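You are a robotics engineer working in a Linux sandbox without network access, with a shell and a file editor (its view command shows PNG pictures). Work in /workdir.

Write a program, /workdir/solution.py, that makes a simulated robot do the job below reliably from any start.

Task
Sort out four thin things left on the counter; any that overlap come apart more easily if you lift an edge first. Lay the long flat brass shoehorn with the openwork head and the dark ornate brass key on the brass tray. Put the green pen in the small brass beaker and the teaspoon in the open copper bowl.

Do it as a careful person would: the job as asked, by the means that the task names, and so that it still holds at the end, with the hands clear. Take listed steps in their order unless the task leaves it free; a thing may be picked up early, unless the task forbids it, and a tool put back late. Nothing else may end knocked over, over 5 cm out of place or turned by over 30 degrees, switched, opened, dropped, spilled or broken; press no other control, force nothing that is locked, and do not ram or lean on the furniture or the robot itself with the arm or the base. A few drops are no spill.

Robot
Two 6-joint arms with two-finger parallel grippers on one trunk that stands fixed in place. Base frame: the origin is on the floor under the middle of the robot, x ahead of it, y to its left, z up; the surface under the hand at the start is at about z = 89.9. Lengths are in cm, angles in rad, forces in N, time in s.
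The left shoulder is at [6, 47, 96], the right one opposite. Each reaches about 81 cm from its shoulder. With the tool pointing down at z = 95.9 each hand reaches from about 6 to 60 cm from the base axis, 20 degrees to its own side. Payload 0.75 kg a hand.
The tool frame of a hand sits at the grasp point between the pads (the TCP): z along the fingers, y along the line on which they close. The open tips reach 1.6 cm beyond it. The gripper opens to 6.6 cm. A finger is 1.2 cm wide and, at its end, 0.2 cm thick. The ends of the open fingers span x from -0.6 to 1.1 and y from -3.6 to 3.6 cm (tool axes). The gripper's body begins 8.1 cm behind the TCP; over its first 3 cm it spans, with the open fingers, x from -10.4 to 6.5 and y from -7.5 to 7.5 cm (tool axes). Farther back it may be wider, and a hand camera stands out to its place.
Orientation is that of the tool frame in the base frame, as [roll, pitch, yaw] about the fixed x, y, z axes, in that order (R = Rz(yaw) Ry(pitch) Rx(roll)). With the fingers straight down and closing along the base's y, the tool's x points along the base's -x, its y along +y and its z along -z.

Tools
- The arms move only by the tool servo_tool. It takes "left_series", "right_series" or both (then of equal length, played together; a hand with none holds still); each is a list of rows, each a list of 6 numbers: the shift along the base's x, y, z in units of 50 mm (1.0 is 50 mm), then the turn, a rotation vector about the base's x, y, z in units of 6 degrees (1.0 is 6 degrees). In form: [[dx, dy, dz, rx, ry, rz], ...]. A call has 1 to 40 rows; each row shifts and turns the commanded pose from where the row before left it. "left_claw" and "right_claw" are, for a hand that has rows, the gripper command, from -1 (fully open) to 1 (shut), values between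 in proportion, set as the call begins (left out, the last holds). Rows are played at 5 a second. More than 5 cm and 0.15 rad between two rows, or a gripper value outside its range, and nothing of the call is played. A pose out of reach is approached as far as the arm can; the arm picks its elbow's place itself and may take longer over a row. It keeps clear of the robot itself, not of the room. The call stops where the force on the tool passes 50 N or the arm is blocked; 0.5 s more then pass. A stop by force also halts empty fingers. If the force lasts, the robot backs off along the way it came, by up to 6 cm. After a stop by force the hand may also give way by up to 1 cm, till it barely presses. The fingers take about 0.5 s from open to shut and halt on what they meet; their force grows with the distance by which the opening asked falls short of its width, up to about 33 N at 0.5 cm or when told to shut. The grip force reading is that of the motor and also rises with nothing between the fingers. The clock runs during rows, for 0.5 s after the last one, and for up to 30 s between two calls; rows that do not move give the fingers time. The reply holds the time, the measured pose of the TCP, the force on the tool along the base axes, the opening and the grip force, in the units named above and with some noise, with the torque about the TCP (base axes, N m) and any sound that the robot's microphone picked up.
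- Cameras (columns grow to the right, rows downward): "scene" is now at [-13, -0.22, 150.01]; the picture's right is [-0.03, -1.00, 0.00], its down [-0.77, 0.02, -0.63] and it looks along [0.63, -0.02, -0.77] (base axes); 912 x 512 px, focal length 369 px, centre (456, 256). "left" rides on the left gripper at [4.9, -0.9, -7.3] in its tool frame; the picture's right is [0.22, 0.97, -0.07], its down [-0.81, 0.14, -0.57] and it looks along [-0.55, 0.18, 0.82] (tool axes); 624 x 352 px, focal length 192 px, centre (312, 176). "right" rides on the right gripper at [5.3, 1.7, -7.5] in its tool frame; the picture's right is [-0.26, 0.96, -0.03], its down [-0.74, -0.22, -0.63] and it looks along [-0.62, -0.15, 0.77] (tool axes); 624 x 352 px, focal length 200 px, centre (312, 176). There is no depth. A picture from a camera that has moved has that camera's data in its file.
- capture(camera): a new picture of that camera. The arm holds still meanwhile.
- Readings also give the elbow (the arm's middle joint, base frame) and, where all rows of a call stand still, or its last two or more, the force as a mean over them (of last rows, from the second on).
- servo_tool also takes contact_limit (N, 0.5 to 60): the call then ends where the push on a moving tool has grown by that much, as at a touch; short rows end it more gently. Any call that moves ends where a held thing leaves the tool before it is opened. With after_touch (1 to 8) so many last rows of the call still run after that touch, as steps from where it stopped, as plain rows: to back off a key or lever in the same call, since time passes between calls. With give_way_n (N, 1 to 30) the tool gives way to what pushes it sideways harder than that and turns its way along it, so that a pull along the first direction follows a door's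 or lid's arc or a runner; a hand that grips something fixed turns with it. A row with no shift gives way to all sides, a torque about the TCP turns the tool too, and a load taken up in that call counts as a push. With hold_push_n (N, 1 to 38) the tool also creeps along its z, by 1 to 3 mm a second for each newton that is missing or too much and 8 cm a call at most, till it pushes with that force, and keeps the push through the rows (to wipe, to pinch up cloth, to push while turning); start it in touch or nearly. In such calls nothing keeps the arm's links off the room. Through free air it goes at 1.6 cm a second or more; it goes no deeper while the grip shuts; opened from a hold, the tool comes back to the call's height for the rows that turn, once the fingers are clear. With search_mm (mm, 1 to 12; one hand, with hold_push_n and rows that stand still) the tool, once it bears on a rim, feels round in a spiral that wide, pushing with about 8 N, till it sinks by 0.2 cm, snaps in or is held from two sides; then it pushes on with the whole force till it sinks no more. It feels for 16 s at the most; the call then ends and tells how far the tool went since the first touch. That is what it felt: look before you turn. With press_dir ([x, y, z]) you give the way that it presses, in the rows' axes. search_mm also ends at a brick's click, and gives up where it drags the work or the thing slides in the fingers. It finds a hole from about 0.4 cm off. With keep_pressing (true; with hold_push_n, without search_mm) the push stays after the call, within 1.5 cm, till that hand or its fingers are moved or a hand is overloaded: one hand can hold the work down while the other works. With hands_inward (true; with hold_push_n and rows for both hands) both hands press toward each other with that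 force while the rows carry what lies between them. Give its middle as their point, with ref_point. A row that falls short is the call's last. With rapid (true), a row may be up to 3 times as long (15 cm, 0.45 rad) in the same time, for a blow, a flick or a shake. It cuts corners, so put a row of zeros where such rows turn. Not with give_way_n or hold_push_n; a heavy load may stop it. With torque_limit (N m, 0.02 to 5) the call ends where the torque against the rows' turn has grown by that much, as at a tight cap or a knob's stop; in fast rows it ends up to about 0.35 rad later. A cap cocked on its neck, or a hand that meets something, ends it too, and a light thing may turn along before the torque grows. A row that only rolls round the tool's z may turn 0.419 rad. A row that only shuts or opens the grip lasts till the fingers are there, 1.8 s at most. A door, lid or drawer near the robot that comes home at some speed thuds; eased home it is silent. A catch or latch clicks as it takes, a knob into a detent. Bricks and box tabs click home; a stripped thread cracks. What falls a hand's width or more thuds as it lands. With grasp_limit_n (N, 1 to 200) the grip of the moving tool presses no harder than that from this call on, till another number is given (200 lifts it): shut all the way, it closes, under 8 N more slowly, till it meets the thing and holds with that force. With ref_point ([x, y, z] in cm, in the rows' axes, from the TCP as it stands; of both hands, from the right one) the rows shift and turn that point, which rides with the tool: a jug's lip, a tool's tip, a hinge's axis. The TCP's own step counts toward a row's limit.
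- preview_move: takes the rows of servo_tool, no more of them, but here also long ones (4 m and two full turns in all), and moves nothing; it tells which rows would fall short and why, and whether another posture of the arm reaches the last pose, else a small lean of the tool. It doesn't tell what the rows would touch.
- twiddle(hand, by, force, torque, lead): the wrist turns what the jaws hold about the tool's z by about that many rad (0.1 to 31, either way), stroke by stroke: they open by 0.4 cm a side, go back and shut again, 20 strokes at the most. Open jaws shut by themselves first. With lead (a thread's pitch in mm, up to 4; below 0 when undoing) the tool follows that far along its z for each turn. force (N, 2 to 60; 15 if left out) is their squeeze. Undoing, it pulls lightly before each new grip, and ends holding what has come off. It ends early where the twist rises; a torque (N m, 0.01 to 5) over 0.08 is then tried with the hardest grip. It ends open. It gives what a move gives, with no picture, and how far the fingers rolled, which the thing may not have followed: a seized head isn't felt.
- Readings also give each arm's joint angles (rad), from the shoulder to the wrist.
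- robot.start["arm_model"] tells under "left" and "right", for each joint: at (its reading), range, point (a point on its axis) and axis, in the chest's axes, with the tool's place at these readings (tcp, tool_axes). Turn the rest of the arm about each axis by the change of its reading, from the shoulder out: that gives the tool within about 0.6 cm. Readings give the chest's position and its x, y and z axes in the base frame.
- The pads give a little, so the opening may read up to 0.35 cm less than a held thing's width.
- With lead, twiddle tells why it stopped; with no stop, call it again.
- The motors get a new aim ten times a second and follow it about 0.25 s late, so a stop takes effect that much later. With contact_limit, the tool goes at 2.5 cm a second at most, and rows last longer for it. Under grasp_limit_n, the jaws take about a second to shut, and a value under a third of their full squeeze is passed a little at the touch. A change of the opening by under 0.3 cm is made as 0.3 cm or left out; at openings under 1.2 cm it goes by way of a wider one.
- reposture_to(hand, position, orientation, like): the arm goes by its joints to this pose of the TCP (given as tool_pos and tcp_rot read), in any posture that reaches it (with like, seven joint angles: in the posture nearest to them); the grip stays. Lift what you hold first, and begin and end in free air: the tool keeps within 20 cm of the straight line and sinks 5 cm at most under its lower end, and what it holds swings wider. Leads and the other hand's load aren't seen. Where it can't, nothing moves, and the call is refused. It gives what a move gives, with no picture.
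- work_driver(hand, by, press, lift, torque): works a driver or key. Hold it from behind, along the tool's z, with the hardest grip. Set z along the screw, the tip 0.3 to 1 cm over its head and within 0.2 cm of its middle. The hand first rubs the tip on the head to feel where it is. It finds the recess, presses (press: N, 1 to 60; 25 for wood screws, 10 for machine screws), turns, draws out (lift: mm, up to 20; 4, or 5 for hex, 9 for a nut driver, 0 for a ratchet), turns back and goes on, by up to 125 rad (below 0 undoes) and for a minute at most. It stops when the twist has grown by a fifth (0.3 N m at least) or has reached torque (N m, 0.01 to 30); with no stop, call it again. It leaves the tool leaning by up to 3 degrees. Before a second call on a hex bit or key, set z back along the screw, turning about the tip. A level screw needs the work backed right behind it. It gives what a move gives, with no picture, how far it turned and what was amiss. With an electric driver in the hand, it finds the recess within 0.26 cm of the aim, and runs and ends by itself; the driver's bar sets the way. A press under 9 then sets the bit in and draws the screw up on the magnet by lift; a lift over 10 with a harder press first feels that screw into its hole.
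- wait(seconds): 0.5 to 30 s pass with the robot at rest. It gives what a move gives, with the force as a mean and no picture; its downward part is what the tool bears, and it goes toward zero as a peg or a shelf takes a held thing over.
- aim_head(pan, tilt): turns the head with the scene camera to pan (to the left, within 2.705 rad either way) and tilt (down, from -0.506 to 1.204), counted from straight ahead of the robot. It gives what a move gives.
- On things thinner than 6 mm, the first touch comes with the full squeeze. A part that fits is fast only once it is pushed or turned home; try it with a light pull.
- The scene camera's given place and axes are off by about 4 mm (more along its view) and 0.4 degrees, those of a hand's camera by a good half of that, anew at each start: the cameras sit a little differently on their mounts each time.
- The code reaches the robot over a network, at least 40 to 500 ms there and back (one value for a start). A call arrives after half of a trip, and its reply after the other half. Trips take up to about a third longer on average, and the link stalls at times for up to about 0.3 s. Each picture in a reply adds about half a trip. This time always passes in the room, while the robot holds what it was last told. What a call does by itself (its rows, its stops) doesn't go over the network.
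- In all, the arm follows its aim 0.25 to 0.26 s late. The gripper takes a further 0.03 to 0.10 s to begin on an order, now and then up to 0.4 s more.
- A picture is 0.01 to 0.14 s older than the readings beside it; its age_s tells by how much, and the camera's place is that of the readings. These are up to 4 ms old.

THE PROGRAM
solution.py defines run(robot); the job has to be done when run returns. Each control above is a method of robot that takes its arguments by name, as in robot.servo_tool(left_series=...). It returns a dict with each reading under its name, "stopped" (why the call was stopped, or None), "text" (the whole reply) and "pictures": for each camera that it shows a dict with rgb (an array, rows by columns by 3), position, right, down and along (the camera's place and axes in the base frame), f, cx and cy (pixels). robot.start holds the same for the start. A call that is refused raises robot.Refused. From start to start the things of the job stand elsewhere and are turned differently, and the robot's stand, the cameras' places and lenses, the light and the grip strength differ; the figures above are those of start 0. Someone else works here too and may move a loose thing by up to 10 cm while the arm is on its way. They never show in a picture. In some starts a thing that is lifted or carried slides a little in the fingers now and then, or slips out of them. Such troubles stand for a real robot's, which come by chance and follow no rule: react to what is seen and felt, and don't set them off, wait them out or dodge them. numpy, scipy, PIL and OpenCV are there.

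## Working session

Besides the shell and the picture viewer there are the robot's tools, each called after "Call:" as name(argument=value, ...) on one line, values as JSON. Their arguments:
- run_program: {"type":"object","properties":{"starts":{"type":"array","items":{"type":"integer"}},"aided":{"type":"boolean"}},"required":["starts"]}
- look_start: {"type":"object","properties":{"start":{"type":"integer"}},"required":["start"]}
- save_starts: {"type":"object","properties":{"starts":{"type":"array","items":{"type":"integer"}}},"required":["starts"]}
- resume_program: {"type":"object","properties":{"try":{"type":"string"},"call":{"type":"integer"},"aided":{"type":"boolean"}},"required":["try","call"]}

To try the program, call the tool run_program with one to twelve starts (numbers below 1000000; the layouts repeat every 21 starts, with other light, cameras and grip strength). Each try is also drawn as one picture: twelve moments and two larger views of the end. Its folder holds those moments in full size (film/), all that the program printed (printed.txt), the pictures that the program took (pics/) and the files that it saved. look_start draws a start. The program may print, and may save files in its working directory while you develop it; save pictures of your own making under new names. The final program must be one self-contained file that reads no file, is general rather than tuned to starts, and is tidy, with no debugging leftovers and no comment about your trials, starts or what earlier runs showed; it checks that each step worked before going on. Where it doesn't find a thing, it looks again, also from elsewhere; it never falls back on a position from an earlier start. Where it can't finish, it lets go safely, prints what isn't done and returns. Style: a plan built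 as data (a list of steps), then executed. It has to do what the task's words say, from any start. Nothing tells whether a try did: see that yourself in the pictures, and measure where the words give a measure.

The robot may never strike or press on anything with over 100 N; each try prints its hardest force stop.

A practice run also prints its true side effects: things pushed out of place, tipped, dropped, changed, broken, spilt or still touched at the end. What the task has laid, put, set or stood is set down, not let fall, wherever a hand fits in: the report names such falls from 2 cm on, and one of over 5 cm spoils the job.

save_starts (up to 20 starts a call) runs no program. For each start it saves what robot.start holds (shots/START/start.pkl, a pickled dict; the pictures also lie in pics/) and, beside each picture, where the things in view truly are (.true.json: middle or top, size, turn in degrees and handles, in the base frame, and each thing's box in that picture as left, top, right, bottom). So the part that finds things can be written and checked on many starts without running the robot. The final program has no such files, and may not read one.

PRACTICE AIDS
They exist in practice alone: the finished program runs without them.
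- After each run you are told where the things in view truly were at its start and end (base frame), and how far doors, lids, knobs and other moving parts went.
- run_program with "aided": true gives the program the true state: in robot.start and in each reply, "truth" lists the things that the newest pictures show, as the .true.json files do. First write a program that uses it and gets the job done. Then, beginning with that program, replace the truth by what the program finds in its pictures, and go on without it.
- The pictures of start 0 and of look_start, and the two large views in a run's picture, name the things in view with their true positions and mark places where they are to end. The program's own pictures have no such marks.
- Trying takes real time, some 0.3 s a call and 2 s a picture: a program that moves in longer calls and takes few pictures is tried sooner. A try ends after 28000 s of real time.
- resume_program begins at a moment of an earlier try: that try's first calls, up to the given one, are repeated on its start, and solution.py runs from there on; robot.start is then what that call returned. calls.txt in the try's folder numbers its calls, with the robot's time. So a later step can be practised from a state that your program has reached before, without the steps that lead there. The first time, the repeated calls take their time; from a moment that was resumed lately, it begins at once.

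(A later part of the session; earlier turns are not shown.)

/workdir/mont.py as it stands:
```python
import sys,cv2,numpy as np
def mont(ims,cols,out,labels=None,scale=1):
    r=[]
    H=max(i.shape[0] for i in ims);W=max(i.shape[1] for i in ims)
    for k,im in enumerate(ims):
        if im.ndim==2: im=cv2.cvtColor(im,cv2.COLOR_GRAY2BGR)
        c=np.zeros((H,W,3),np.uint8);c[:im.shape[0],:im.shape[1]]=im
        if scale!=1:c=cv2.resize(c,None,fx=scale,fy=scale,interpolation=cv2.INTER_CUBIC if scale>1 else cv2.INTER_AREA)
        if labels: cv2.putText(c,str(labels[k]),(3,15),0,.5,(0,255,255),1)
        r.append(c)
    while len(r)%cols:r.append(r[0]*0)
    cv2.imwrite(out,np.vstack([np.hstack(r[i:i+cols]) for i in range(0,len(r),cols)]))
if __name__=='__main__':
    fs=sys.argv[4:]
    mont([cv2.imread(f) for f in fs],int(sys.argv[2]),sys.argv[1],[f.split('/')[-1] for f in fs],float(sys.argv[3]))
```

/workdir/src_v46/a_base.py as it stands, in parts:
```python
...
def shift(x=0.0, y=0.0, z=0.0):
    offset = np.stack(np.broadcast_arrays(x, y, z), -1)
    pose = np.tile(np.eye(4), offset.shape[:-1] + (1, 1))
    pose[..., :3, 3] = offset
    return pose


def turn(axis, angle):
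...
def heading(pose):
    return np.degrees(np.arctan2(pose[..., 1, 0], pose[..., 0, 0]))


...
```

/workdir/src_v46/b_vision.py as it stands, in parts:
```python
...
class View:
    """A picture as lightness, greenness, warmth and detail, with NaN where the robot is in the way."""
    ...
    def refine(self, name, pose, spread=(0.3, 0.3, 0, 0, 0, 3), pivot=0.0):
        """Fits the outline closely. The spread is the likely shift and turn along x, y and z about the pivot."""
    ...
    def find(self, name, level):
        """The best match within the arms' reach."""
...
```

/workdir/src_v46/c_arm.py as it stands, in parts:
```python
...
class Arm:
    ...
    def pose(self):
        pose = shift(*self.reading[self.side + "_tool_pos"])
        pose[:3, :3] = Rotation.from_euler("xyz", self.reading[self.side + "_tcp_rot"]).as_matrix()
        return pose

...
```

Call:
run_program(starts=[273,274,275,276,277,278,279,280,281,282,283,291])

```text
start 273: the program ran to its end; ended at 399 s after 188 calls; force stops 0; side effects: none; picture: runs/046_start273/film.png
truly, at the start (base frame, cm): brass big key middle [44.7, -24.6, 90.2], turned -96.0 degrees; tarnished brass tray middle [62.5, -28.8, 90.7], turned -101.0 degrees; teaspoon middle [52.8, -11.9, 90.6], turned -96.0 degrees; copper weighing bowl middle [63.3, -4.6, 92.4], turned -6.0 degrees; brass shoehorn middle [46.4, -12.4, 90.2], turned -16.0 degrees; pen middle [43.4, 4.5, 90.4], turned 163.0 degrees; brass beaker middle [57.8, 22.2, 93.7], turned -98.0 degrees; gift card middle [49.2, 75.4, 90.0], turned -16.0 degrees
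truly, at the end (base frame, cm): brass big key middle [59.1, -32.4, 90.5], turned -167.0 degrees; tarnished brass tray middle [62.6, -28.8, 90.7], turned -101.0 degrees; teaspoon middle [64.4, -2.4, 93.6], turned -144.0 degrees; copper weighing bowl middle [63.3, -4.6, 92.4], turned -6.0 degrees; brass shoehorn middle [62.8, -29.1, 90.7], turned -161.0 degrees; pen middle [57.7, 20.1, 97.2], turned -107.0 degrees; brass beaker middle [57.8, 22.2, 93.7], turned -98.0 degrees; guarantee card middle [63.4, -46.1, 90.0], turned -6.0 degrees; gift card middle [49.2, 75.4, 90.0], turned -16.0 degrees
truly, parts that move: right stock cupboard door turns from 0 (shut) to 108 (open) degrees: 0 at the start, 0 to 0 on the way, 0 at the end; counter kettle bail turns from 0 (shut) to 70 (open) degrees: 0 at the start, 0 to 0 on the way, 0 at the end; left hot plate heat dial turns from 210 (shut) to 0 (open) degrees: 210 at the start, 210 to 210 on the way, 210 at the end; right hot plate heat dial turns from 210 (shut) to 0 (open) degrees: 210 at the start, 210 to 210 on the way, 210 at the end; shop scale tare button slides from 0 (shut) to 2 (open) mm: -0 at the start, -0 to -0 on the way, -0 at the end; counter pressure cooker yoke turns from 0 (shut) to 70 (open) degrees: 0 at the start, 0 to 0 on the way, 0 at the end; counter clamp spindle slides from 0 (shut) to 16 (open) mm: -0 at the start, -0 to -0 on the way, -0 at the end
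The pen: it is not where it was seen
Done: shoehorn to the tray
Done: key to the tray
Done: pen to the beaker
Done: teaspoon to the bowl

start 274: the program ran to its end; ended at 678 s after 331 calls; force stops 0; side effects: none; picture: runs/046_start274/film.png
truly, at the start (base frame, cm): brass big key middle [49.1, -23.4, 89.7], turned -83.0 degrees; tarnished brass tray middle [67.7, -24.6, 90.2], turned -85.0 degrees; teaspoon middle [54.2, -9.2, 90.2], turned -83.0 degrees; copper weighing bowl middle [64.8, 2.1, 92.0], turned 83.0 degrees; brass shoehorn middle [48.2, -11.1, 89.7], turned -3.0 degrees; pen middle [34.4, 16.5, 90.0], turned -87.0 degrees; brass beaker middle [58.8, 22.2, 93.2], turned 84.0 degrees; coin middle [51.3, 64.0, 89.6], turned -83.0 degrees; gift card middle [31.7, 75.2, 89.5], turned -3.0 degrees; card reader enter key middle [53.6, 69.2, 91.9], slid to -0.0 (shut 0.0, open 0.2); coin middle [55.2, 65.0, 89.6], turned -83.0 degrees; card reader cancel key middle [52.7, 72.3, 91.9], slid to -0.0 (shut 0.0, open 0.2)
truly, at the end (base frame, cm): brass big key middle [64.6, -29.5, 90.0], turned -168.0 degrees; tarnished brass tray middle [67.6, -24.6, 90.2], turned -85.0 degrees; teaspoon middle [64.7, 4.1, 93.1], turned -143.0 degrees; copper weighing bowl middle [63.8, 1.7, 92.0], turned 85.0 degrees; brass shoehorn middle [68.2, -25.1, 90.3], turned -146.0 degrees; pen middle [59.9, 20.5, 96.5], turned 129.0 degrees; brass beaker middle [58.8, 22.2, 93.2], turned 84.0 degrees; coin middle [51.3, 64.0, 89.6], turned -83.0 degrees; gift card middle [31.7, 75.2, 89.5], turned -3.0 degrees; card reader enter key middle [53.6, 69.2, 91.9], slid to -0.0 (shut 0.0, open 0.2); coin middle [55.2, 65.0, 89.6], turned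 -83.0 degrees; card reader cancel key middle [52.7, 72.3, 91.9], slid to -0.0 (shut 0.0, open 0.2)
truly, parts that move: card reader enter key slides from 0 (shut) to 2 (open) mm: -0 at the start, -0 to -0 on the way, -0 at the end; card reader cancel key slides from 0 (shut) to 2 (open) mm: -0 at the start, -0 to -0 on the way, -0 at the end; shop scale tare button slides from 0 (shut) to 2 (open) mm: -0 at the start, -0 to -0 on the way, -0 at the end; left stock cupboard door turns from 0 (shut) to 108 (open) degrees: 0 at the start, 0 to 0 on the way, 0 at the end; right stock cupboard door turns from 0 (shut) to 108 (open) degrees: 0 at the start, 0 to 0 on the way, 0 at the end; counter kettle bail turns from 0 (shut) to 70 (open) degrees: 0 at the start, 0 to 0 on the way, 0 at the end; left hot plate heat dial turns from 210 (shut) to 0 (open) degrees: 210 at the start, 210 to 210 on the way, 210 at the end; counter pressure cooker yoke turns from 0 (shut) to 70 (open) degrees: 0 at the start, 0 to 0 on the way, 0 at the end
The shoehorn: the tray is no longer to be seen
The shoehorn: the tray is not to be seen
The shoehorn: the tray is not to be seen
The key: the tray is not to be seen
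The key: the tray is not to be seen
The key: the tray is not to be seen
Not done: shoehorn to the tray
Not done: key to the tray
Done: pen to the beaker
Done: teaspoon to the bowl

start 275: the program ran to its end; ended at 390 s after 185 calls; force stops 0; side effects: teaspoon was let fall 2 cm into its place; picture: runs/046_start275/film.png
truly, at the start (base frame, cm): brass big key middle [44.0, -12.4, 90.2], turned -85.0 degrees; tarnished brass tray middle [61.0, -12.7, 90.7], turned -97.0 degrees; teaspoon middle [49.6, 1.6, 90.7], turned -85.0 degrees; copper weighing bowl middle [56.5, 10.4, 92.5], turned -80.0 degrees; brass shoehorn middle [43.4, -0.1, 90.2], turned -5.0 degrees; pen middle [37.0, 25.6, 90.5], turned -71.0 degrees; brass beaker middle [58.0, 21.9, 93.7], turned 89.0 degrees
truly, at the end (base frame, cm): brass big key middle [57.2, -7.9, 90.5], turned -22.0 degrees; tarnished brass tray middle [60.6, -12.6, 90.7], turned -97.0 degrees; teaspoon middle [57.6, 13.0, 93.7], turned -115.0 degrees; copper weighing bowl middle [56.5, 10.4, 92.5], turned -80.0 degrees; brass shoehorn middle [61.0, -12.4, 90.8], turned -37.0 degrees; pen middle [57.9, 19.7, 96.9], turned 89.0 degrees; brass beaker middle [57.9, 21.8, 93.7], turned 89.0 degrees; coin middle [49.3, 74.8, 90.1], turned 95.0 degrees
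truly, parts that move: shop scale tare button slides from 0 (shut) to 2 (open) mm: -0 at the start, -0 to -0 on the way, -0 at the end; card reader enter key slides from 0 (shut) to 2 (open) mm: -0 at the start, -0 to -0 on the way, -0 at the end; right stock cupboard door turns from 0 (shut) to 108 (open) degrees: 0 at the start, 0 to 0 on the way, 0 at the end; counter kettle bail turns from 0 (shut) to 70 (open) degrees: 0 at the start, 0 to 0 on the way, 0 at the end; left hot plate heat dial turns from 210 (shut) to 0 (open) degrees: 210 at the start, 210 to 210 on the way, 210 at the end; left stock cupboard door turns from 0 (shut) to 108 (open) degrees: 0 at the start, 0 to 0 on the way, 0 at the end; counter pressure cooker yoke turns from 0 (shut) to 70 (open) degrees: 0 at the start, 0 to 0 on the way, 0 at the end; counter clamp spindle slides from 0 (shut) to 16 (open) mm: -0 at the start, -0 to -0 on the way, -0 at the end
The pen: it is not where it was seen
Done: shoehorn to the tray
Done: key to the tray
Done: pen to the beaker
Done: teaspoon to the bowl

start 276: the program ran to its end; ended at 383 s after 199 calls; force stops 0; side effects: none; picture: runs/046_start276/film.png
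truly, at the start (base frame, cm): brass big key middle [41.5, -16.3, 90.5], turned -91.0 degrees; tarnished brass tray middle [59.7, -17.7, 91.0], turned -95.0 degrees; teaspoon middle [48.5, -3.0, 90.9], turned -91.0 degrees; copper weighing bowl middle [60.2, 2.9, 92.7], turned -29.0 degrees; brass shoehorn middle [42.2, -4.0, 90.5], turned -11.0 degrees; pen middle [33.6, 2.2, 90.7], turned -119.0 degrees; brass beaker middle [50.4, 19.3, 94.0], turned -9.0 degrees; guarantee card middle [61.8, -36.2, 90.3], turned -1.0 degrees
truly, at the end (base frame, cm): brass big key middle [56.6, -12.8, 90.8], turned -19.0 degrees; tarnished brass tray middle [59.7, -17.7, 91.0], turned -95.0 degrees; teaspoon middle [61.9, 4.2, 93.8], turned -129.0 degrees; copper weighing bowl middle [60.2, 2.9, 92.7], turned -29.0 degrees; brass shoehorn middle [60.2, -17.4, 91.0], turned -35.0 degrees; pen middle [50.2, 17.2, 97.3], turned 81.0 degrees; brass beaker middle [50.4, 19.2, 94.0], turned -9.0 degrees; mug middle [63.4, -57.7, 95.0], turned 109.0 degrees; guarantee card middle [61.8, -36.2, 90.3], turned -1.0 degrees; coin middle [55.8, 69.9, 90.3], turned -91.0 degrees; steel teapot lid middle [62.2, -72.7, 101.5], turned 29.0 degrees
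truly, parts that move: right stock cupboard door turns from 0 (shut) to 108 (open) degrees: 0 at the start, 0 to 0 on the way, 0 at the end; counter kettle bail turns from 0 (shut) to 70 (open) degrees: 0 at the start, 0 to 0 on the way, 0 at the end; left hot plate heat dial turns from 210 (shut) to 0 (open) degrees: 210 at the start, 210 to 210 on the way, 210 at the end; counter pressure cooker yoke turns from 0 (shut) to 70 (open) degrees: 0 at the start, 0 to 0 on the way, 0 at the end; counter clamp spindle slides from 0 (shut) to 16 (open) mm: -0 at the start, -0 to -0 on the way, -0 at the end
The teaspoon: stopped in row 5 (right hand): the held thing left the tool; the commanded pose is now the measured one
Done: shoehorn to the tray
Done: key to the tray
Done: pen to the beaker
Done: teaspoon to the bowl

start 277: the program ran to its end; ended at 370 s after 186 calls; force stops 0; side effects: teaspoon was let fall 2 cm into its place; picture: runs/046_start277/film.png
truly, at the start (base frame, cm): brass big key middle [42.9, -20.0, 90.5], turned -89.0 degrees; tarnished brass tray middle [61.6, -21.5, 91.0], turned -89.0 degrees; teaspoon middle [49.3, -6.3, 91.0], turned -89.0 degrees; copper weighing bowl middle [59.2, 4.2, 92.7], turned 7.0 degrees; brass shoehorn middle [43.1, -7.7, 90.5], turned -9.0 degrees; pen middle [28.9, 0.7, 90.7], turned -83.0 degrees; brass beaker middle [54.0, 28.2, 94.0], turned 165.0 degrees
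truly, at the end (base frame, cm): brass big key middle [58.3, -17.2, 90.8], turned -170.0 degrees; tarnished brass tray middle [61.6, -21.5, 91.0], turned -89.0 degrees; teaspoon middle [61.1, 5.5, 93.9], turned -134.0 degrees; copper weighing bowl middle [59.2, 4.2, 92.7], turned 7.0 degrees; brass shoehorn middle [62.0, -22.0, 91.3], turned -25.0 degrees; pen middle [53.6, 26.2, 97.3], turned 75.0 degrees; brass beaker middle [54.0, 28.2, 94.0], turned 165.0 degrees; coin middle [53.5, 66.8, 90.4], turned -89.0 degrees; gift card middle [35.2, 79.9, 90.3], turned -9.0 degrees; coin middle [57.5, 67.4, 90.4], turned -89.0 degrees; guarantee card middle [64.0, -39.0, 90.4], turned 1.0 degrees; card reader cancel key middle [55.8, 75.0, 92.7], slid to -0.0 (shut 0.0, open 0.2)
truly, parts that move: card reader enter key slides from 0 (shut) to 2 (open) mm: -0 at the start, -0 to -0 on the way, -0 at the end; card reader cancel key slides from 0 (shut) to 2 (open) mm: -0 at the start, -0 to -0 on the way, -0 at the end; card reader five key slides from 0 (shut) to 2 (open) mm: -0 at the start, -0 to -0 on the way, -0 at the end; shop scale tare button slides from 0 (shut) to 2 (open) mm: -0 at the start, -0 to -0 on the way, -0 at the end; left stock cupboard door turns from 0 (shut) to 108 (open) degrees: 0 at the start, 0 to 0 on the way, 0 at the end; counter kettle bail turns from 0 (shut) to 70 (open) degrees: 0 at the start, 0 to 0 on the way, 0 at the end; right stock cupboard door turns from 0 (shut) to 108 (open) degrees: 0 at the start, 0 to 0 on the way, 0 at the end; left hot plate heat dial turns from 210 (shut) to 0 (open) degrees: 210 at the start, 210 to 210 on the way, 210 at the end
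The teaspoon: it is not where it was seen
Done: shoehorn to the tray
Done: key to the tray
Done: pen to the beaker
Done: teaspoon to the bowl

start 278: the program ran to its end; ended at 474 s after 256 calls; force stops 0; side effects: brass big key was dropped, not set down; brass big key was let fall 6 cm into its place; picture: runs/046_start278/film.png
truly, at the start (base frame, cm): brass big key middle [46.0, -18.8, 91.2], turned -86.0 degrees; tarnished brass tray middle [64.8, -19.5, 91.7], turned -86.0 degrees; teaspoon middle [51.7, -4.9, 91.6], turned -86.0 degrees; copper weighing bowl middle [59.7, 1.1, 93.4], turned -80.0 degrees; brass shoehorn middle [45.6, -6.5, 91.2], turned -6.0 degrees; pen middle [40.7, 9.4, 91.4], turned 53.0 degrees; brass beaker middle [62.7, 13.2, 94.7], turned -13.0 degrees
truly, at the end (base frame, cm): brass big key middle [62.8, -15.9, 91.5], turned 159.0 degrees; tarnished brass tray middle [64.8, -19.5, 91.7], turned -86.0 degrees; teaspoon middle [60.9, 2.9, 94.6], turned -145.0 degrees; copper weighing bowl middle [59.7, 1.1, 93.4], turned -80.0 degrees; brass shoehorn middle [65.1, -19.4, 91.7], turned -26.0 degrees; pen middle [63.9, 11.5, 98.0], turned 123.0 degrees; brass beaker middle [62.8, 13.2, 94.7], turned -13.0 degrees; coin middle [52.2, 68.3, 91.0], turned 94.0 degrees; gift card middle [33.2, 80.5, 91.0], turned -6.0 degrees; coin middle [56.2, 69.1, 91.0], turned 94.0 degrees; card reader enter key middle [54.8, 73.4, 93.4], slid to -0.0 (shut 0.0, open 0.2); card reader cancel key middle [54.1, 76.6, 93.4], slid to -0.0 (shut 0.0, open 0.2)
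truly, parts that move: card reader enter key slides from 0 (shut) to 2 (open) mm: -0 at the start, -0 to -0 on the way, -0 at the end; card reader cancel key slides from 0 (shut) to 2 (open) mm: -0 at the start, -0 to -0 on the way, -0 at the end; card reader five key slides from 0 (shut) to 2 (open) mm: -0 at the start, -0 to -0 on the way, -0 at the end; right stock cupboard door turns from 0 (shut) to 108 (open) degrees: 0 at the start, 0 to 0 on the way, 0 at the end; counter kettle bail turns from 0 (shut) to 70 (open) degrees: 0 at the start, 0 to 0 on the way, 0 at the end; left hot plate heat dial turns from 210 (shut) to 0 (open) degrees: 210 at the start, 210 to 210 on the way, 210 at the end; counter pressure cooker yoke turns from 0 (shut) to 70 (open) degrees: 0 at the start, 0 to 0 on the way, 0 at the end; counter clamp spindle slides from 0 (shut) to 16 (open) mm: -0 at the start, -0 to -0 on the way, -0 at the end
The key: it is not between the fingers
The key: stopped in row 5 (right hand): the held thing left the tool; the commanded pose is now the measured one
The key: it is not where it was seen
The key: it is not between the fingers
The key: stopped in row 1 (right hand): the held thing left the tool; the commanded pose is now the measured one
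Done: shoehorn to the tray
Done: key to the tray
Done: pen to the beaker
Done: teaspoon to the bowl

start 279: the program ran to its end; ended at 404 s after 200 calls; force stops 0; side effects: none; picture: runs/046_start279/film.png
truly, at the start (base frame, cm): brass big key middle [44.9, -18.5, 90.4], turned -86.0 degrees; tarnished brass tray middle [62.6, -17.8, 90.9], turned -97.0 degrees; teaspoon middle [50.6, -4.5, 90.9], turned -86.0 degrees; copper weighing bowl middle [60.1, 5.8, 92.7], turned -133.0 degrees; brass shoehorn middle [44.5, -6.2, 90.5], turned -6.0 degrees; pen middle [33.5, 20.5, 90.7], turned 128.0 degrees; brass beaker middle [56.1, 18.8, 93.9], turned 72.0 degrees
truly, at the end (base frame, cm): brass big key middle [58.6, -12.6, 90.7], turned -25.0 degrees; tarnished brass tray middle [61.6, -17.5, 90.9], turned -99.0 degrees; teaspoon middle [60.9, 7.9, 93.9], turned -125.0 degrees; copper weighing bowl middle [60.1, 5.8, 92.7], turned -133.0 degrees; brass shoehorn middle [61.8, -16.8, 91.2], turned -36.0 degrees; pen middle [57.2, 16.8, 97.2], turned 117.0 degrees; brass beaker middle [56.2, 18.7, 93.9], turned 72.0 degrees; coin middle [50.9, 68.7, 90.3], turned -86.0 degrees; coin middle [54.8, 69.5, 90.3], turned 94.0 degrees; card reader enter key middle [53.5, 73.8, 92.6], slid to -0.0 (shut 0.0, open 0.2); gift card middle [31.9, 80.8, 90.2], turned -6.0 degrees; card reader cancel key middle [52.7, 77.0, 92.6], slid to -0.0 (shut 0.0, open 0.2)
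truly, parts that move: card reader enter key slides from 0 (shut) to 2 (open) mm: -0 at the start, -0 to -0 on the way, -0 at the end; card reader five key slides from 0 (shut) to 2 (open) mm: -0 at the start, -0 to -0 on the way, -0 at the end; shop scale tare button slides from 0 (shut) to 2 (open) mm: -0 at the start, -0 to -0 on the way, -0 at the end; left stock cupboard door turns from 0 (shut) to 108 (open) degrees: 0 at the start, 0 to 0 on the way, 0 at the end; card reader cancel key slides from 0 (shut) to 2 (open) mm: -0 at the start, -0 to -0 on the way, -0 at the end; counter kettle bail turns from 0 (shut) to 70 (open) degrees: 0 at the start, 0 to 0 on the way, 0 at the end; left hot plate heat dial turns from 210 (shut) to 0 (open) degrees: 210 at the start, 210 to 210 on the way, 210 at the end; right stock cupboard door turns from 0 (shut) to 108 (open) degrees: 0 at the start, 0 to 0 on the way, 0 at the end
The shoehorn: it is not where it was seen
The shoehorn: it is not where it was seen
Done: shoehorn to the tray
Done: key to the tray
Done: pen to the beaker
Done: teaspoon to the bowl

start 280: the program ran to its end; ended at 362 s after 170 calls; force stops 0; side effects: none; picture: runs/046_start280/film.png
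truly, at the start (base frame, cm): brass big key middle [44.7, -10.7, 90.2], turned -86.0 degrees; tarnished brass tray middle [61.6, -11.7, 90.7], turned -96.0 degrees; teaspoon middle [50.4, 3.3, 90.7], turned -86.0 degrees; copper weighing bowl middle [63.7, 9.6, 92.5], turned 115.0 degrees; brass shoehorn middle [44.2, 1.6, 90.2], turned -6.0 degrees; pen middle [34.5, 17.0, 90.5], turned 16.0 degrees; brass beaker middle [61.2, 24.3, 93.7], turned -168.0 degrees
truly, at the end (base frame, cm): brass big key middle [64.0, -15.9, 90.5], turned -20.0 degrees; tarnished brass tray middle [61.6, -11.5, 90.7], turned -96.0 degrees; teaspoon middle [63.1, 7.7, 93.6], turned 79.0 degrees; copper weighing bowl middle [63.7, 9.6, 92.5], turned 115.0 degrees; brass shoehorn middle [61.3, -11.2, 90.8], turned -36.0 degrees; pen middle [61.8, 22.2, 97.1], turned 123.0 degrees; brass beaker middle [61.2, 24.3, 93.7], turned -168.0 degrees; coin middle [50.6, 76.5, 90.1], turned -86.0 degrees
truly, parts that move: right stock cupboard door turns from 0 (shut) to 108 (open) degrees: 0 at the start, 0 to 0 on the way, 0 at the end; counter kettle bail turns from 0 (shut) to 70 (open) degrees: 0 at the start, 0 to 0 on the way, 0 at the end; left hot plate heat dial turns from 210 (shut) to 0 (open) degrees: 210 at the start, 210 to 210 on the way, 210 at the end; counter pressure cooker yoke turns from 0 (shut) to 70 (open) degrees: 0 at the start, 0 to 0 on the way, 0 at the end; counter clamp spindle slides from 0 (shut) to 16 (open) mm: -0 at the start, -0 to -0 on the way, -0 at the end; counter pressure cooker clamp screw turns from 0 (shut) to 1080 (open) degrees: -0 at the start, -0 to -0 on the way, -0 at the end
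Done: shoehorn to the tray
Done: key to the tray
Done: pen to the beaker
Done: teaspoon to the bowl

start 281: the program ran to its end; ended at 350 s after 184 calls; force stops 0; side effects: none; picture: runs/046_start281/film.png
truly, at the start (base frame, cm): brass big key middle [48.7, -27.6, 90.7], turned -83.0 degrees; tarnished brass tray middle [67.5, -27.4, 91.2], turned -83.0 degrees; teaspoon middle [53.9, -13.4, 91.1], turned -83.0 degrees; copper weighing bowl middle [60.2, -4.5, 92.9], turned -86.0 degrees; brass shoehorn middle [47.8, -15.3, 90.7], turned -3.0 degrees; pen middle [33.5, -6.0, 90.9], turned 84.0 degrees; brass beaker middle [66.3, 6.1, 94.2], turned 121.0 degrees; gift card middle [31.9, 71.1, 90.5], turned -3.0 degrees; coin middle [51.3, 59.8, 90.5], turned -83.0 degrees; card reader enter key middle [53.7, 64.9, 92.9], slid to -0.0 (shut 0.0, open 0.2); coin middle [55.3, 60.7, 90.5], turned -83.0 degrees; card reader cancel key middle [52.9, 68.1, 92.9], slid to -0.0 (shut 0.0, open 0.2); card reader five key middle [56.4, 67.3, 93.5], slid to -0.0 (shut 0.0, open 0.2)
truly, at the end (base frame, cm): brass big key middle [64.3, -32.5, 91.0], turned -161.0 degrees; tarnished brass tray middle [67.4, -27.5, 91.2], turned -83.0 degrees; teaspoon middle [61.2, -2.5, 94.0], turned -123.0 degrees; copper weighing bowl middle [60.2, -4.5, 92.9], turned -86.0 degrees; brass shoehorn middle [67.9, -27.9, 91.2], turned -143.0 degrees; pen middle [68.1, 5.0, 97.6], turned -41.0 degrees; brass beaker middle [66.3, 6.1, 94.2], turned 121.0 degrees; gift card middle [31.9, 71.1, 90.5], turned -3.0 degrees; coin middle [51.3, 59.8, 90.5], turned -83.0 degrees; card reader enter key middle [53.7, 64.9, 92.9], slid to -0.0 (shut 0.0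, open 0.2); coin middle [55.3, 60.7, 90.5], turned -83.0 degrees; card reader cancel key middle [52.9, 68.1, 92.9], slid to -0.0 (shut 0.0, open 0.2); card reader five key middle [56.4, 67.3, 93.5], slid to -0.0 (shut 0.0, open 0.2)
truly, parts that move: card reader enter key slides from 0 (shut) to 2 (open) mm: -0 at the start, -0 to -0 on the way, -0 at the end; card reader cancel key slides from 0 (shut) to 2 (open) mm: -0 at the start, -0 to -0 on the way, -0 at the end; card reader five key slides from 0 (shut) to 2 (open) mm: -0 at the start, -0 to -0 on the way, -0 at the end; right stock cupboard door turns from 0 (shut) to 108 (open) degrees: 0 at the start, 0 to 0 on the way, 0 at the end; counter kettle bail turns from 0 (shut) to 70 (open) degrees: 0 at the start, 0 to 0 on the way, 0 at the end; left hot plate heat dial turns from 210 (shut) to 0 (open) degrees: 210 at the start, 210 to 210 on the way, 210 at the end; counter clamp spindle slides from 0 (shut) to 16 (open) mm: -0 at the start, -0 to -0 on the way, -0 at the end; counter pressure cooker yoke turns from 0 (shut) to 70 (open) degrees: 0 at the start, 0 to 0 on the way, 0 at the end
The pen: it is not where it was seen
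Done: shoehorn to the tray
Done: key to the tray
Done: pen to the beaker
Done: teaspoon to the bowl

start 282: the program ran to its end; ended at 332 s after 172 calls; force stops 0; side effects: none; picture: runs/046_start282/film.png
truly, at the start (base frame, cm): brass big key middle [43.6, -6.5, 89.3], turned -95.0 degrees; tarnished brass tray middle [62.1, -10.0, 89.8], turned -95.0 degrees; teaspoon middle [51.5, 6.4, 89.7], turned -95.0 degrees; copper weighing bowl middle [59.1, 13.4, 91.5], turned -79.0 degrees; brass shoehorn middle [45.1, 5.7, 89.3], turned -15.0 degrees; pen middle [36.6, 25.5, 89.5], turned 82.0 degrees; brass beaker middle [65.8, 23.7, 92.8], turned -153.0 degrees; steel teapot lid middle [60.7, -64.1, 100.3], turned 25.0 degrees; mug middle [62.9, -49.2, 93.8], turned 105.0 degrees; steel teapot middle [60.7, -64.1, 94.5], turned 25.0 degrees; top right unit drawer middle [49.0, -56.1, 76.9], slid to 0.0 (shut 0.0, open 47.5)
truly, at the end (base frame, cm): brass big key middle [58.7, -5.5, 89.6], turned -16.0 degrees; tarnished brass tray middle [62.1, -10.0, 89.8], turned -95.0 degrees; teaspoon middle [60.8, 15.0, 92.7], turned -166.0 degrees; copper weighing bowl middle [59.1, 13.4, 91.5], turned -79.0 degrees; brass shoehorn middle [62.5, -9.6, 89.8], turned -35.0 degrees; pen middle [66.0, 21.7, 96.2], turned 95.0 degrees; brass beaker middle [65.8, 23.7, 92.8], turned -153.0 degrees; steel teapot lid middle [60.7, -64.1, 100.3], turned 25.0 degrees; mug middle [62.9, -49.2, 93.8], turned 105.0 degrees; steel teapot middle [60.7, -64.1, 94.5], turned 25.0 degrees
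truly, parts that move: top right unit drawer slides from 0 (shut) to 475 (open) mm: 0 at the start, 0 to 0 on the way, 0 at the end; counter samovar tap key turns from 0 (shut) to 90 (open) degrees: 0 at the start, 0 to 0 on the way, 0 at the end; left stock cupboard door turns from 0 (shut) to 108 (open) degrees: 0 at the start, 0 to 0 on the way, 0 at the end; counter kettle bail turns from 0 (shut) to 70 (open) degrees: 0 at the start, 0 to 0 on the way, 0 at the end; left hot plate heat dial turns from 210 (shut) to 0 (open) degrees: 210 at the start, 210 to 210 on the way, 210 at the end; right stock cupboard door turns from 0 (shut) to 108 (open) degrees: 0 at the start, 0 to 0 on the way, 0 at the end; counter clamp spindle slides from 0 (shut) to 16 (open) mm: -0 at the start, -0 to -0 on the way, -0 at the end; counter pressure cooker yoke turns from 0 (shut) to 70 (open) degrees: 0 at the start, 0 to 0 on the way, 0 at the end
Done: shoehorn to the tray
Done: key to the tray
Done: pen to the beaker
Done: teaspoon to the bowl

start 283: the program ran to its end; ended at 330 s after 172 calls; force stops 0; side effects: none; picture: runs/046_start283/film.png
truly, at the start (base frame, cm): brass big key middle [38.2, -15.1, 90.4], turned -91.0 degrees; tarnished brass tray middle [56.8, -17.5, 90.9], turned -91.0 degrees; teaspoon middle [45.2, -1.7, 90.8], turned -91.0 degrees; copper weighing bowl middle [57.3, 3.4, 92.6], turned 59.0 degrees; brass shoehorn middle [38.9, -2.8, 90.4], turned -11.0 degrees; pen middle [33.7, 25.6, 90.6], turned -140.0 degrees; brass beaker middle [57.3, 25.2, 93.9], turned 54.0 degrees
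truly, at the end (base frame, cm): brass big key middle [53.5, -12.7, 90.7], turned -13.0 degrees; tarnished brass tray middle [56.8, -17.5, 90.9], turned -91.0 degrees; teaspoon middle [59.1, 4.4, 93.7], turned -157.0 degrees; copper weighing bowl middle [57.3, 3.4, 92.6], turned 59.0 degrees; brass shoehorn middle [57.2, -17.0, 91.0], turned -31.0 degrees; pen middle [57.7, 22.9, 97.2], turned 92.0 degrees; brass beaker middle [57.3, 25.1, 93.9], turned 54.0 degrees; mug middle [60.1, -56.5, 94.9], turned 109.0 degrees; steel teapot lid middle [58.8, -71.5, 101.4], turned 29.0 degrees; guarantee card middle [58.5, -35.0, 90.3], turned -1.0 degrees; coin middle [52.6, 71.1, 90.2], turned -91.0 degrees; steel teapot middle [58.7, -71.5, 95.6], turned 29.0 degrees; coin middle [56.6, 71.6, 90.2], turned 89.0 degrees
truly, parts that move: top right unit drawer slides from 0 (shut) to 475 (open) mm: 0 at the start, 0 to 0 on the way, 0 at the end; counter kettle bail turns from 0 (shut) to 70 (open) degrees: 0 at the start, 0 to 0 on the way, 0 at the end; right stock cupboard door turns from 0 (shut) to 108 (open) degrees: 0 at the start, 0 to 0 on the way, 0 at the end; left hot plate heat dial turns from 210 (shut) to 0 (open) degrees: 210 at the start, 210 to 210 on the way, 210 at the end; card reader enter key slides from 0 (shut) to 2 (open) mm: -0 at the start, -0 to -0 on the way, -0 at the end; shop scale tare button slides from 0 (shut) to 2 (open) mm: -0 at the start, -0 to -0 on the way, -0 at the end; left stock cupboard door turns from 0 (shut) to 108 (open) degrees: 0 at the start, 0 to 0 on the way, 0 at the end; counter clamp spindle slides from 0 (shut) to 16 (open) mm: -0 at the start, -0 to -0 on the way, -0 at the end
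Done: shoehorn to the tray
Done: key to the tray
Done: pen to the beaker
Done: teaspoon to the bowl

start 291: the program ran to its end; ended at 317 s after 173 calls; force stops 0; side effects: teaspoon was let fall 2 cm into its place; picture: runs/046_start291/film.png
truly, at the start (base frame, cm): brass big key middle [46.3, -26.2, 91.2], turned -84.0 degrees; tarnished brass tray middle [65.1, -26.2, 91.7], turned -84.0 degrees; teaspoon middle [51.5, -12.1, 91.7], turned -84.0 degrees; copper weighing bowl middle [61.7, -3.5, 93.5], turned 150.0 degrees; brass shoehorn middle [45.4, -14.0, 91.2], turned -4.0 degrees; pen middle [38.1, 6.6, 91.5], turned 30.0 degrees; brass beaker middle [51.2, 11.0, 94.7], turned -93.0 degrees; coin middle [49.4, 61.1, 91.1], turned -84.0 degrees; gift card middle [30.0, 72.5, 91.0], turned -4.0 degrees; card reader enter key middle [51.8, 66.2, 93.4], slid to -0.0 (shut 0.0, open 0.2); coin middle [53.3, 62.0, 91.1], turned -84.0 degrees; card reader cancel key middle [50.9, 69.4, 93.4], slid to -0.0 (shut 0.0, open 0.2); card reader middle [58.5, 69.7, 93.6], turned -76.0 degrees
truly, at the end (base frame, cm): brass big key middle [60.7, -22.0, 91.5], turned -9.0 degrees; tarnished brass tray middle [65.0, -26.2, 91.7], turned -83.0 degrees; teaspoon middle [63.5, -2.5, 94.6], turned -148.0 degrees; copper weighing bowl middle [61.7, -3.4, 93.5], turned 150.0 degrees; brass shoehorn middle [65.4, -25.7, 91.8], turned -23.0 degrees; pen middle [51.9, 9.1, 98.1], turned 102.0 degrees; brass beaker middle [51.2, 11.0, 94.7], turned -93.0 degrees; coin middle [49.4, 61.1, 91.1], turned -84.0 degrees; gift card middle [30.0, 72.5, 91.0], turned -4.0 degrees; card reader enter key middle [51.8, 66.2, 93.4], slid to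 -0.0 (shut 0.0, open 0.2); coin middle [53.3, 62.0, 91.1], turned -84.0 degrees; card reader cancel key middle [50.9, 69.4, 93.4], slid to -0.0 (shut 0.0, open 0.2); card reader five key middle [54.5, 68.6, 94.0], slid to -0.0 (shut 0.0, open 0.2); card reader middle [58.5, 69.7, 93.6], turned -76.0 degrees
truly, parts that move: card reader enter key slides from 0 (shut) to 2 (open) mm: -0 at the start, -0 to -0 on the way, -0 at the end; card reader cancel key slides from 0 (shut) to 2 (open) mm: -0 at the start, -0 to -0 on the way, -0 at the end; right stock cupboard door turns from 0 (shut) to 108 (open) degrees: 0 at the start, 0 to 0 on the way, 0 at the end; counter kettle bail turns from 0 (shut) to 70 (open) degrees: -0 at the start, -0 to -0 on the way, -0 at the end; left hot plate heat dial turns from 210 (shut) to 0 (open) degrees: 210 at the start, 210 to 210 on the way, 210 at the end; left stock cupboard door turns from 0 (shut) to 108 (open) degrees: 0 at the start, 0 to 0 on the way, 0 at the end; shop scale tare button slides from 0 (shut) to 2 (open) mm: -0 at the start, -0 to -0 on the way, -0 at the end; counter clamp spindle slides from 0 (shut) to 16 (open) mm: -0 at the start, -0 to -0 on the way, -0 at the end
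Done: shoehorn to the tray
Done: key to the tray
Done: pen to the beaker
Done: teaspoon to the bowl
```

```bash
cd /workdir; cmp solution.py solution_v46.py; ls runs/046_start274 runs/046_start274/pics | head -120 | tr '\n' ' '; cat endv.py; cat dev.py
```

```text
runs/046_start274: calls.txt film film.png pics printed.txt solution.py  runs/046_start274/pics: 000_left.json 000_left.png 000_right.json 000_right.png 000_scene.json 000_scene.png 005_scene.json 005_scene.png 030_scene.json 030_scene.png 033_scene.json 033_scene.png 034_right.json 034_right.png 036_right.json 036_right.png 040_right.json 040_right.png 050_right.json 050_right.png 060_scene.json 060_scene.png 063_scene.json 063_scene.png 071_scene.json 071_scene.png 074_scene.json 074_scene.png 075_right.json 075_right.png 077_right.json 077_right.png 082_right.json 082_right.png 092_right.json 092_right.png 099_scene.json 099_scene.png 104_scene.json 104_scene.png 111_scene.json 111_scene.png 114_right.json 114_right.png 121_scene.json 121_scene.png 122_right.json 122_right.png 124_right.json 124_right.png 127_right.json 127_right.png 137_right.json 137_right.png 148_scene.json 148_scene.png 162_scene.json 162_scene.png 165_scene.json 165_scene.png 166_right.json 166_right.png 168_right.json 168_right.png 170_right.json 170_right.png 183_right.json 183_right.png 189_scene.json 189_scene.png 195_scene.json 195_scene.png 201_scene.json 201_scene.png 203_right.json 203_right.png 210_left.json 210_left.png 215_scene.json 215_scene.png 217_right.json 217_right.png 224_scene.json 224_scene.png 225_left.json 225_left.png 227_left.json 227_left.png 231_left.json 231_left.png 240_left.json 240_left.png 248_scene.json 248_scene.png 250_scene.json 250_scene.png 251_scene.json 251_scene.png 257_scene.json 257_scene.png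 268_scene.json 268_scene.png 270_scene.json 270_scene.png 271_right.json 271_right.png 273_right.json 273_right.png 277_right.json 277_right.png 285_right.json """zoomed last scene picture of each try of a run"""
from dev import *
import sys
ims=[]
for d in sorted(glob.glob('runs/%03d_*'%int(sys.argv[1]))):
    f=sorted(glob.glob(d+'/pics/*scene.png'))[-1];im=cv2.imread(f);j=json.load(open(f[:-4]+'.json'))
    if not ims: print(f,list(j))
    g=lambda *n:next(j[k] for k in n if k in j)
    p=dict(rgb=im[...,::-1],position=np.array(j['position']),right=np.array(j['right']),down=np.array(j['down']),along=np.array(j['along']),f=j['f'],cx=j['cx'],cy=j['cy'])
    v=View(p);c=(v.find('tray',90).pose[:3,3]+v.find('beaker',90).pose[:3,3])/2+[0,-4,3];u=v.project(c)
    k=2.9;o=u-np.array([320,105])/k
    z=cv2.warpAffine(bright(p),np.float32([[k,0,-k*o[0]],[0,k,-k*o[1]]]),(640,210),flags=cv2.INTER_CUBIC)
    cv2.putText(z,d.split('start')[1],(4,200),0,.6,(255,255,255),2);ims.append(z)
if len(ims)%2: ims.append(ims[0]*0)
cv2.imwrite('tmp/z.png',np.vstack([np.hstack(ims[i:i+2]) for i in range(0,len(ims),2)]))
import numpy as np,cv2,pickle,json,glob
from scipy.spatial.transform import Rotation as Rot
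from mont import mont
np.set_printoptions(precision=2,suppress=True,linewidth=200)
def project(p,P):
    d=np.asarray(P,float)-p['position']; z=d@p['along']
    z=np.where(z>1e-3,z,1e-3)
    return np.stack([p['cx']+p['f']*(d@p['right'])/z-.5,p['cy']+p['f']*(d@p['down'])/z-.5],-1)
def rect(p,z,x0,x1,y0,y1,res):
    xs=np.arange(x1,x0,-res);ys=np.arange(y1,y0,-res)
    X,Y=np.meshgrid(xs,ys,indexing='ij')
    uv=project(p,np.stack([X,Y,X*0+z],-1)).astype(np.float32)
    im=cv2.remap(np.ascontiguousarray(p['rgb'][...,::-1]),uv[...,0],uv[...,1],cv2.INTER_CUBIC)
    return im,(lambda q:(int(round((y1-q[1])/res)),int(round((x1-q[0])/res))))
def axis(t):
    a=t['yaw']+(-90 if t['name']=='brass shoehorn' else 90 if t['name']=='brass big key' else 0)
    L,W=(t['size'][2],t['size'][0]) if t['name'] in('brass shoehorn','brass big key') else t['size'][:2]
    return np.radians(a),L,W
def drawtruth(im,px,truth):
    for t in truth:
        if 'size' not in t: continue
        a,L,W=axis(t);u=np.array([np.cos(a),np.sin(a)]);v=np.array([-u[1],u[0]]);c=np.array(t['centre'][:2])
        cv2.polylines(im,[np.array([px(c+i*u*L/2+j*v*W/2) for i,j in((1,1),(1,-1),(-1,-1),(-1,1))])],True,(255,255,0),1)
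        cv2.line(im,px(c),px(c+u*L/2),(255,0,0),1)
def itemview(p,t,z,L,W,res=0.025,off=(0,0,0),grid=True):
    a,_,_=axis(t);a+=np.radians(off[2]);u=np.array([np.cos(a),np.sin(a),0]);v=np.array([-u[1],u[0],0]);c=np.array([*t['centre'][:2],z])+off[0]*u+off[1]*v
    U,V=np.meshgrid(np.arange(-L,L,res),np.arange(W,-W,-res))
    uv=project(p,c+U[...,None]*u+V[...,None]*v).astype(np.float32)
    im=cv2.remap(np.ascontiguousarray(p['rgb'][...,::-1]),uv[...,0],uv[...,1],cv2.INTER_CUBIC)
    if grid:
        for i in range(-int(L),int(L)+1):
            for j in range(-int(W),int(W)+1):
                cv2.circle(im,(int((i+L)/res),int((W-j)/res)),1 if i%5 or j%5 else 3,(255,255,0),-1)
    return im
NAMES={'brass big key':'key','brass shoehorn':'shoehorn','pen':'pen','teaspoon':'teaspoon','brass beaker':'beaker','copper weighing bowl':'bowl','tarnished brass tray':'tray'}
def shots(run):
    """every picture of a run with tag, readings and truth"""
    L=loadlog(run);T={};tag=('start',{});out=[]
    for name,k,r in L:
        if name=='note': tag=(k,r);continue
        if name=='start': start=r
        if 'time' in r: q=r
        for t in r.get('truth',[]):
            if t['name'] in NAMES: T[NAMES[t['name']]]=t
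        for c,p in r['pictures'].items():
            p['rgb']=cv2.imdecode(p['rgb'],1)
            out.append(dict(run=run,tag=tag[0],info=tag[1],cam=c,pic=p,reading=q,truth=dict(T),start=start))
    return out

def rundir(run):
    run=str(run)
    if '.' in run: a,b=run.split('.');return f'runs/{int(a):03d}_start{b}'
    return glob.glob(f'runs/{int(run):03d}_*')[0]
def loadlog(run): return pickle.load(open(rundir(run)+'/log.pkl','rb'))
def bright(p,g=.7): return (255*(p['rgb'][...,::-1]/255)**g).astype(np.uint8).copy()
class R_: pass
def startshot(s):
    d=pickle.load(open(f'shots/{s}/start.pkl','rb'));T={}
    for c in('left','right','scene'):
        T.update({NAMES[t['name']]:t for t in json.load(open(f'shots/{s}/pics/000_{c}.true.json'))['things'] if t['name'] in NAMES})
    return dict(run=f's{s}',tag='start',info={},cam='scene',pic=d['pictures']['scene'],reading=d,truth=T,start=d)
exec(''.join(open(f'src/{f}.py').read() for f in('a_base','c_arm','b_vision','d_plan')))
def mkarms(s):
    r=R_();r.start=s['start'];A={h:Arm(r,h) for h in('left','right')}
    for a in A.values():a.reading=s['reading']
    return A
def tpose(s,n,z=None):
    t=s['truth'][n]
    return shift(*t['centre'][:2],lev(s) if z is None else z)@turn('z',t['yaw']+{'shoehorn':-90,'key':90}.get(n,0))
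def lev(s): return s['truth']['beaker']['foot_top_z'][0]
def mkview(s):
    v=View(s['pic']);A=mkarms(s)
    if s['cam']=='scene':
        for a in A.values(): v.hide_balls(*a.outline(a.pose,a.opening))
    else: v.hide_fingers(A[s['cam']])
    return v
def draw(im,v,n,pose,k=1,col=(255,255,0)):
    o=np.array([p[:3] for p in OUTLINES[n]],float);o=np.r_[o,o[::-1]*[1,-1,1]]
    cv2.polylines(im,[np.int32((v.project(apply(pose,o))+.5)*k*16)],True,col,1,cv2.LINE_AA,4)
def wrap(a,m=360): return (a+m/2)%m-m/2
STARTS=[s for s in range(62) if s%21!=20]
def contrasts(v,n,pose):
    p,m=probes(n,v.margin(n,pose));c=v.sample(apply(pose,p.reshape(-1,3))[None]).reshape(p.shape)
    c=c.reshape(-1,2,2,3);return c[...,0,:]-c[...,1,:],p.reshape(-1,2,2,3)
def visible(v,n,pose): return np.isfinite(contrasts(v,n,pose)[0][...,0]).mean()
RUNS=['4.0','5.1','5.2','5.3','5.4','5.6','5.16']
def showfit(s,v,n,m,size=(470,300)):
    p,w=probes(n,v.pixel_size(m.pose));P=apply(m.pose,p.reshape(-1,3));c=v.sample(P[None]).reshape(-1,4,4);e=np.einsum('mkc,mc->mk',c,w);uv=v.project(P).reshape(-1,4,2)
    lo,hi=uv.min((0,1)),uv.max((0,1));k=min(np.divide(size,(hi-lo)*1.4+6));o=(lo+hi)/2-np.divide(size,2*k)
    im=cv2.warpAffine(bright(s['pic']),np.float32([[k,0,-k*o[0]],[0,k,-k*o[1]]]),size,flags=cv2.INTER_CUBIC)
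    for q,x in zip(uv,e):
        for j in(0,2):
            d=x[j]-x[j+1];cv2.line(im,*np.int32((q[j:j+2]-o)*k),(255,0,0) if np.isnan(d) else (0,255,0) if d>.5 else (0,255,255) if d>.15 else (0,0,255),1)
    return im
```

View /workdir/runs/046_start274/film.png

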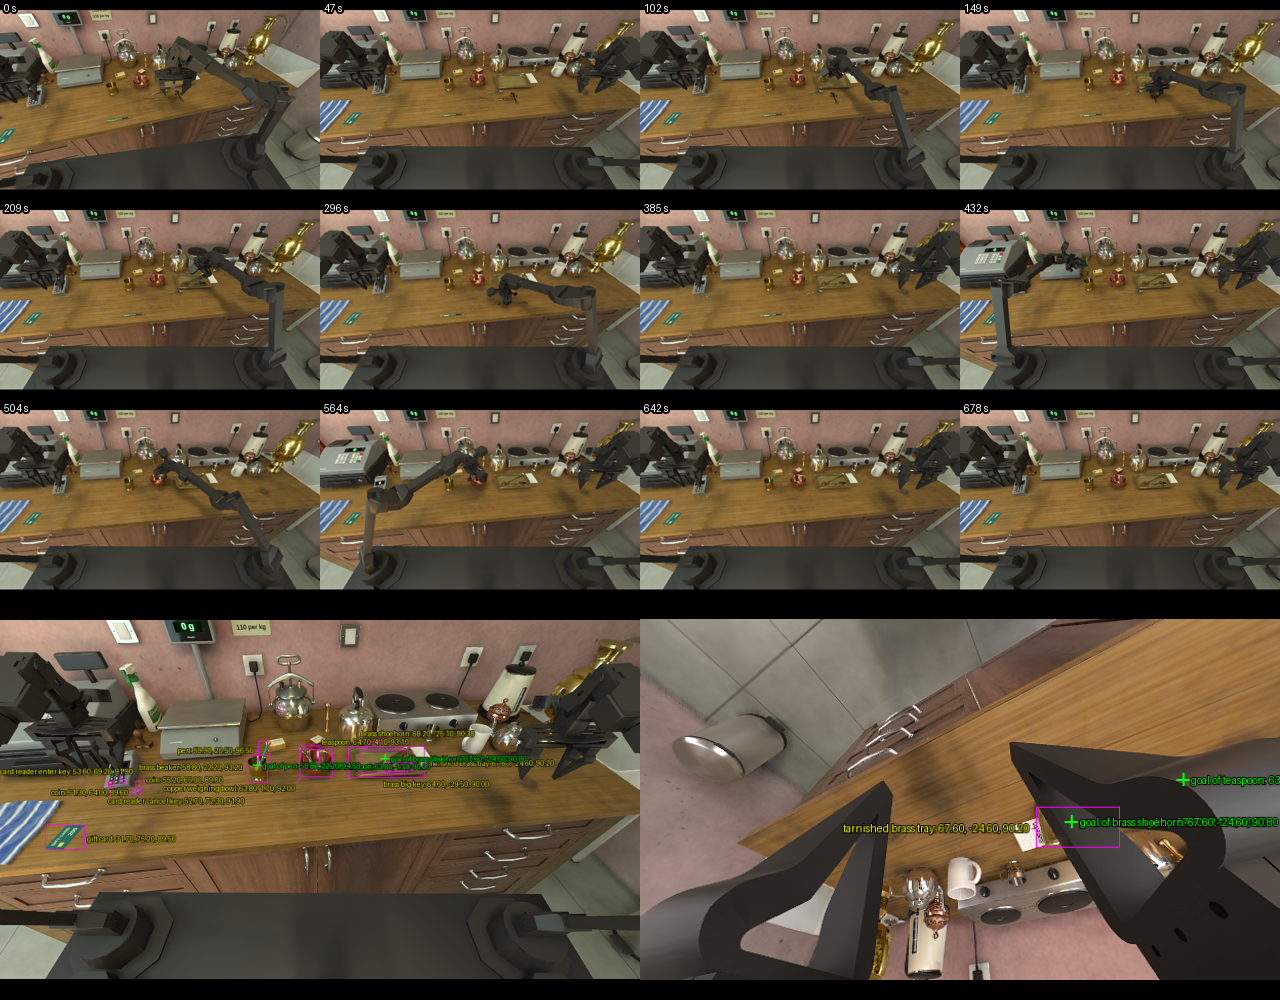

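```bash
cd /workdir && cat >> dev.py <<'EOF'
def loadpic(f):
    j=json.load(open(f[:-4]+'.json'))
    return dict(rgb=cv2.imread(f)[...,::-1],**{k:np.array(j[k]) for k in('position','right','down','along')},**{k:j[k] for k in('f','cx','cy')})
EOF
cat > t60.py <<'EOF'
from dev import *
T=shift(67.6,-24.6,89.5)@turn('z',-85)
for f in sorted(glob.glob('runs/046_start274/pics/*.png')):
    n=f.split('/')[-1][:-4]
    if 'scene' not in n and n not in('203_right','210_left','217_right','114_right'): continue
    v=View(loadpic(f));m=v.find('tray',89.5);r=v.refine('tray',T)
    print(n,'%.2f'%m.score,m.pose[:2,3],'%.0f'%heading(m.pose),' at truth %.2f'%r.score,r.pose[:2,3],'%.0f'%heading(r.pose))
EOF
python3 t60.py
```

```text
000_scene 0.20 [ 39.29 -17.76] 96  at truth -0.07 [ 66.29 -24.76] -87
005_scene 0.51 [ 66.06 -24.34] 94  at truth 0.49 [ 67.15 -24.46] -86
030_scene 0.46 [ 66.08 -24.41] 93  at truth 0.47 [ 67.18 -24.47] -86
033_scene 0.22 [64.49 15.49] 13  at truth -0.05 [ 67.21 -24.24] -83
060_scene 0.20 [ 65.65 -24.33] 94  at truth 0.04 [ 67.29 -24.39] -82
063_scene 0.22 [64.39 15.33] 14  at truth 0.00 [ 66.49 -24.51] -89
071_scene 0.34 [ 65.98 -24.35] 94  at truth 0.32 [ 67.23 -24.45] -87
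074_scene 0.18 [64.19 15.35] 13  at truth -0.05 [ 67.33 -24.56] -86
099_scene 0.22 [ 65.91 -24.65] 92  at truth 0.21 [ 66.92 -24.63] -93
104_scene 0.25 [ 74.27 -21.9 ] 171  at truth 0.03 [ 66.61 -24.71] -83
111_scene 0.24 [ 66.19 -24.31] 93  at truth 0.22 [ 67.2  -24.73] -86
114_right 0.25 [62.49 29.48] 166  at truth 0.10 [ 67.67 -24.62] -85
121_scene 0.18 [64.39 15.37] 14  at truth 0.20 [ 67.36 -24.87] -86
148_scene 0.21 [64.3  15.38] 13  at truth -0.11 [ 66.95 -23.88] -81
162_scene 0.31 [ 65.88 -24.45] 94  at truth 0.35 [ 67.17 -24.59] -86
165_scene 0.23 [82.09 44.26] 96  at truth 0.07 [ 67.3  -24.17] -82
189_scene 0.17 [64.43 15.31] 14  at truth 0.02 [ 67.47 -24.46] -81
195_scene 0.21 [ 39.51 -20.4 ] 96  at truth -0.10 [ 67.83 -24.38] -84
201_scene 0.23 [ 66.08 -24.33] 94  at truth 0.21 [ 67.25 -24.63] -86
203_right 0.27 [62.88 29.05] 168  at truth 0.12 [ 67.76 -24.58] -84
210_left 0.19 [ 80.32 -28.93] 69  at truth 0.08 [ 67.92 -25.46] -85
215_scene 0.20 [ 65.94 -24.28] 95  at truth 0.24 [ 67.23 -24.65] -86
217_right 0.27 [63.9 28.9] 167  at truth 0.09 [ 67.71 -24.47] -84
224_scene 0.21 [ 66.09 -24.36] 93  at truth 0.22 [ 67.21 -24.5 ] -86
248_scene 0.24 [ 66.41 -24.32] 94  at truth 0.24 [ 66.53 -24.35] -86
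250_scene 0.24 [ 66.21 -24.37] 97  at truth 0.23 [ 67.24 -24.5 ] -86
251_scene 0.23 [64.39 15.11] 17  at truth 0.25 [ 67.24 -24.58] -86
257_scene 0.23 [64.28 15.36] 15  at truth 0.26 [ 67.25 -24.52] -86
268_scene 0.25 [ 66.21 -24.31] 93  at truth 0.24 [ 67.23 -24.6 ] -86
270_scene 0.23 [64.12 15.25] 15  at truth 0.09 [ 67.42 -23.94] -87
293_scene 0.27 [ 39.52 -19.36] 96  at truth 0.03 [ 67.64 -24.25] -87
299_scene 0.26 [ 39.38 -18.01] 97  at truth -0.03 [ 67.18 -24.98] -84
309_scene 0.22 [64.24 15.25] 13  at truth 0.21 [ 67.2  -24.66] -86
323_scene 0.22 [ 66.37 -23.6 ] 91  at truth 0.23 [ 67.19 -24.6 ] -86
337_scene 0.24 [64.23 15.33] 12  at truth 0.26 [ 67.22 -24.57] -86
351_scene 0.24 [ 66.04 -24.3 ] 94  at truth 0.24 [ 67.2  -24.57] -86
365_scene 0.21 [64.33 15.28] 14  at truth 0.22 [ 67.19 -24.53] -86
```

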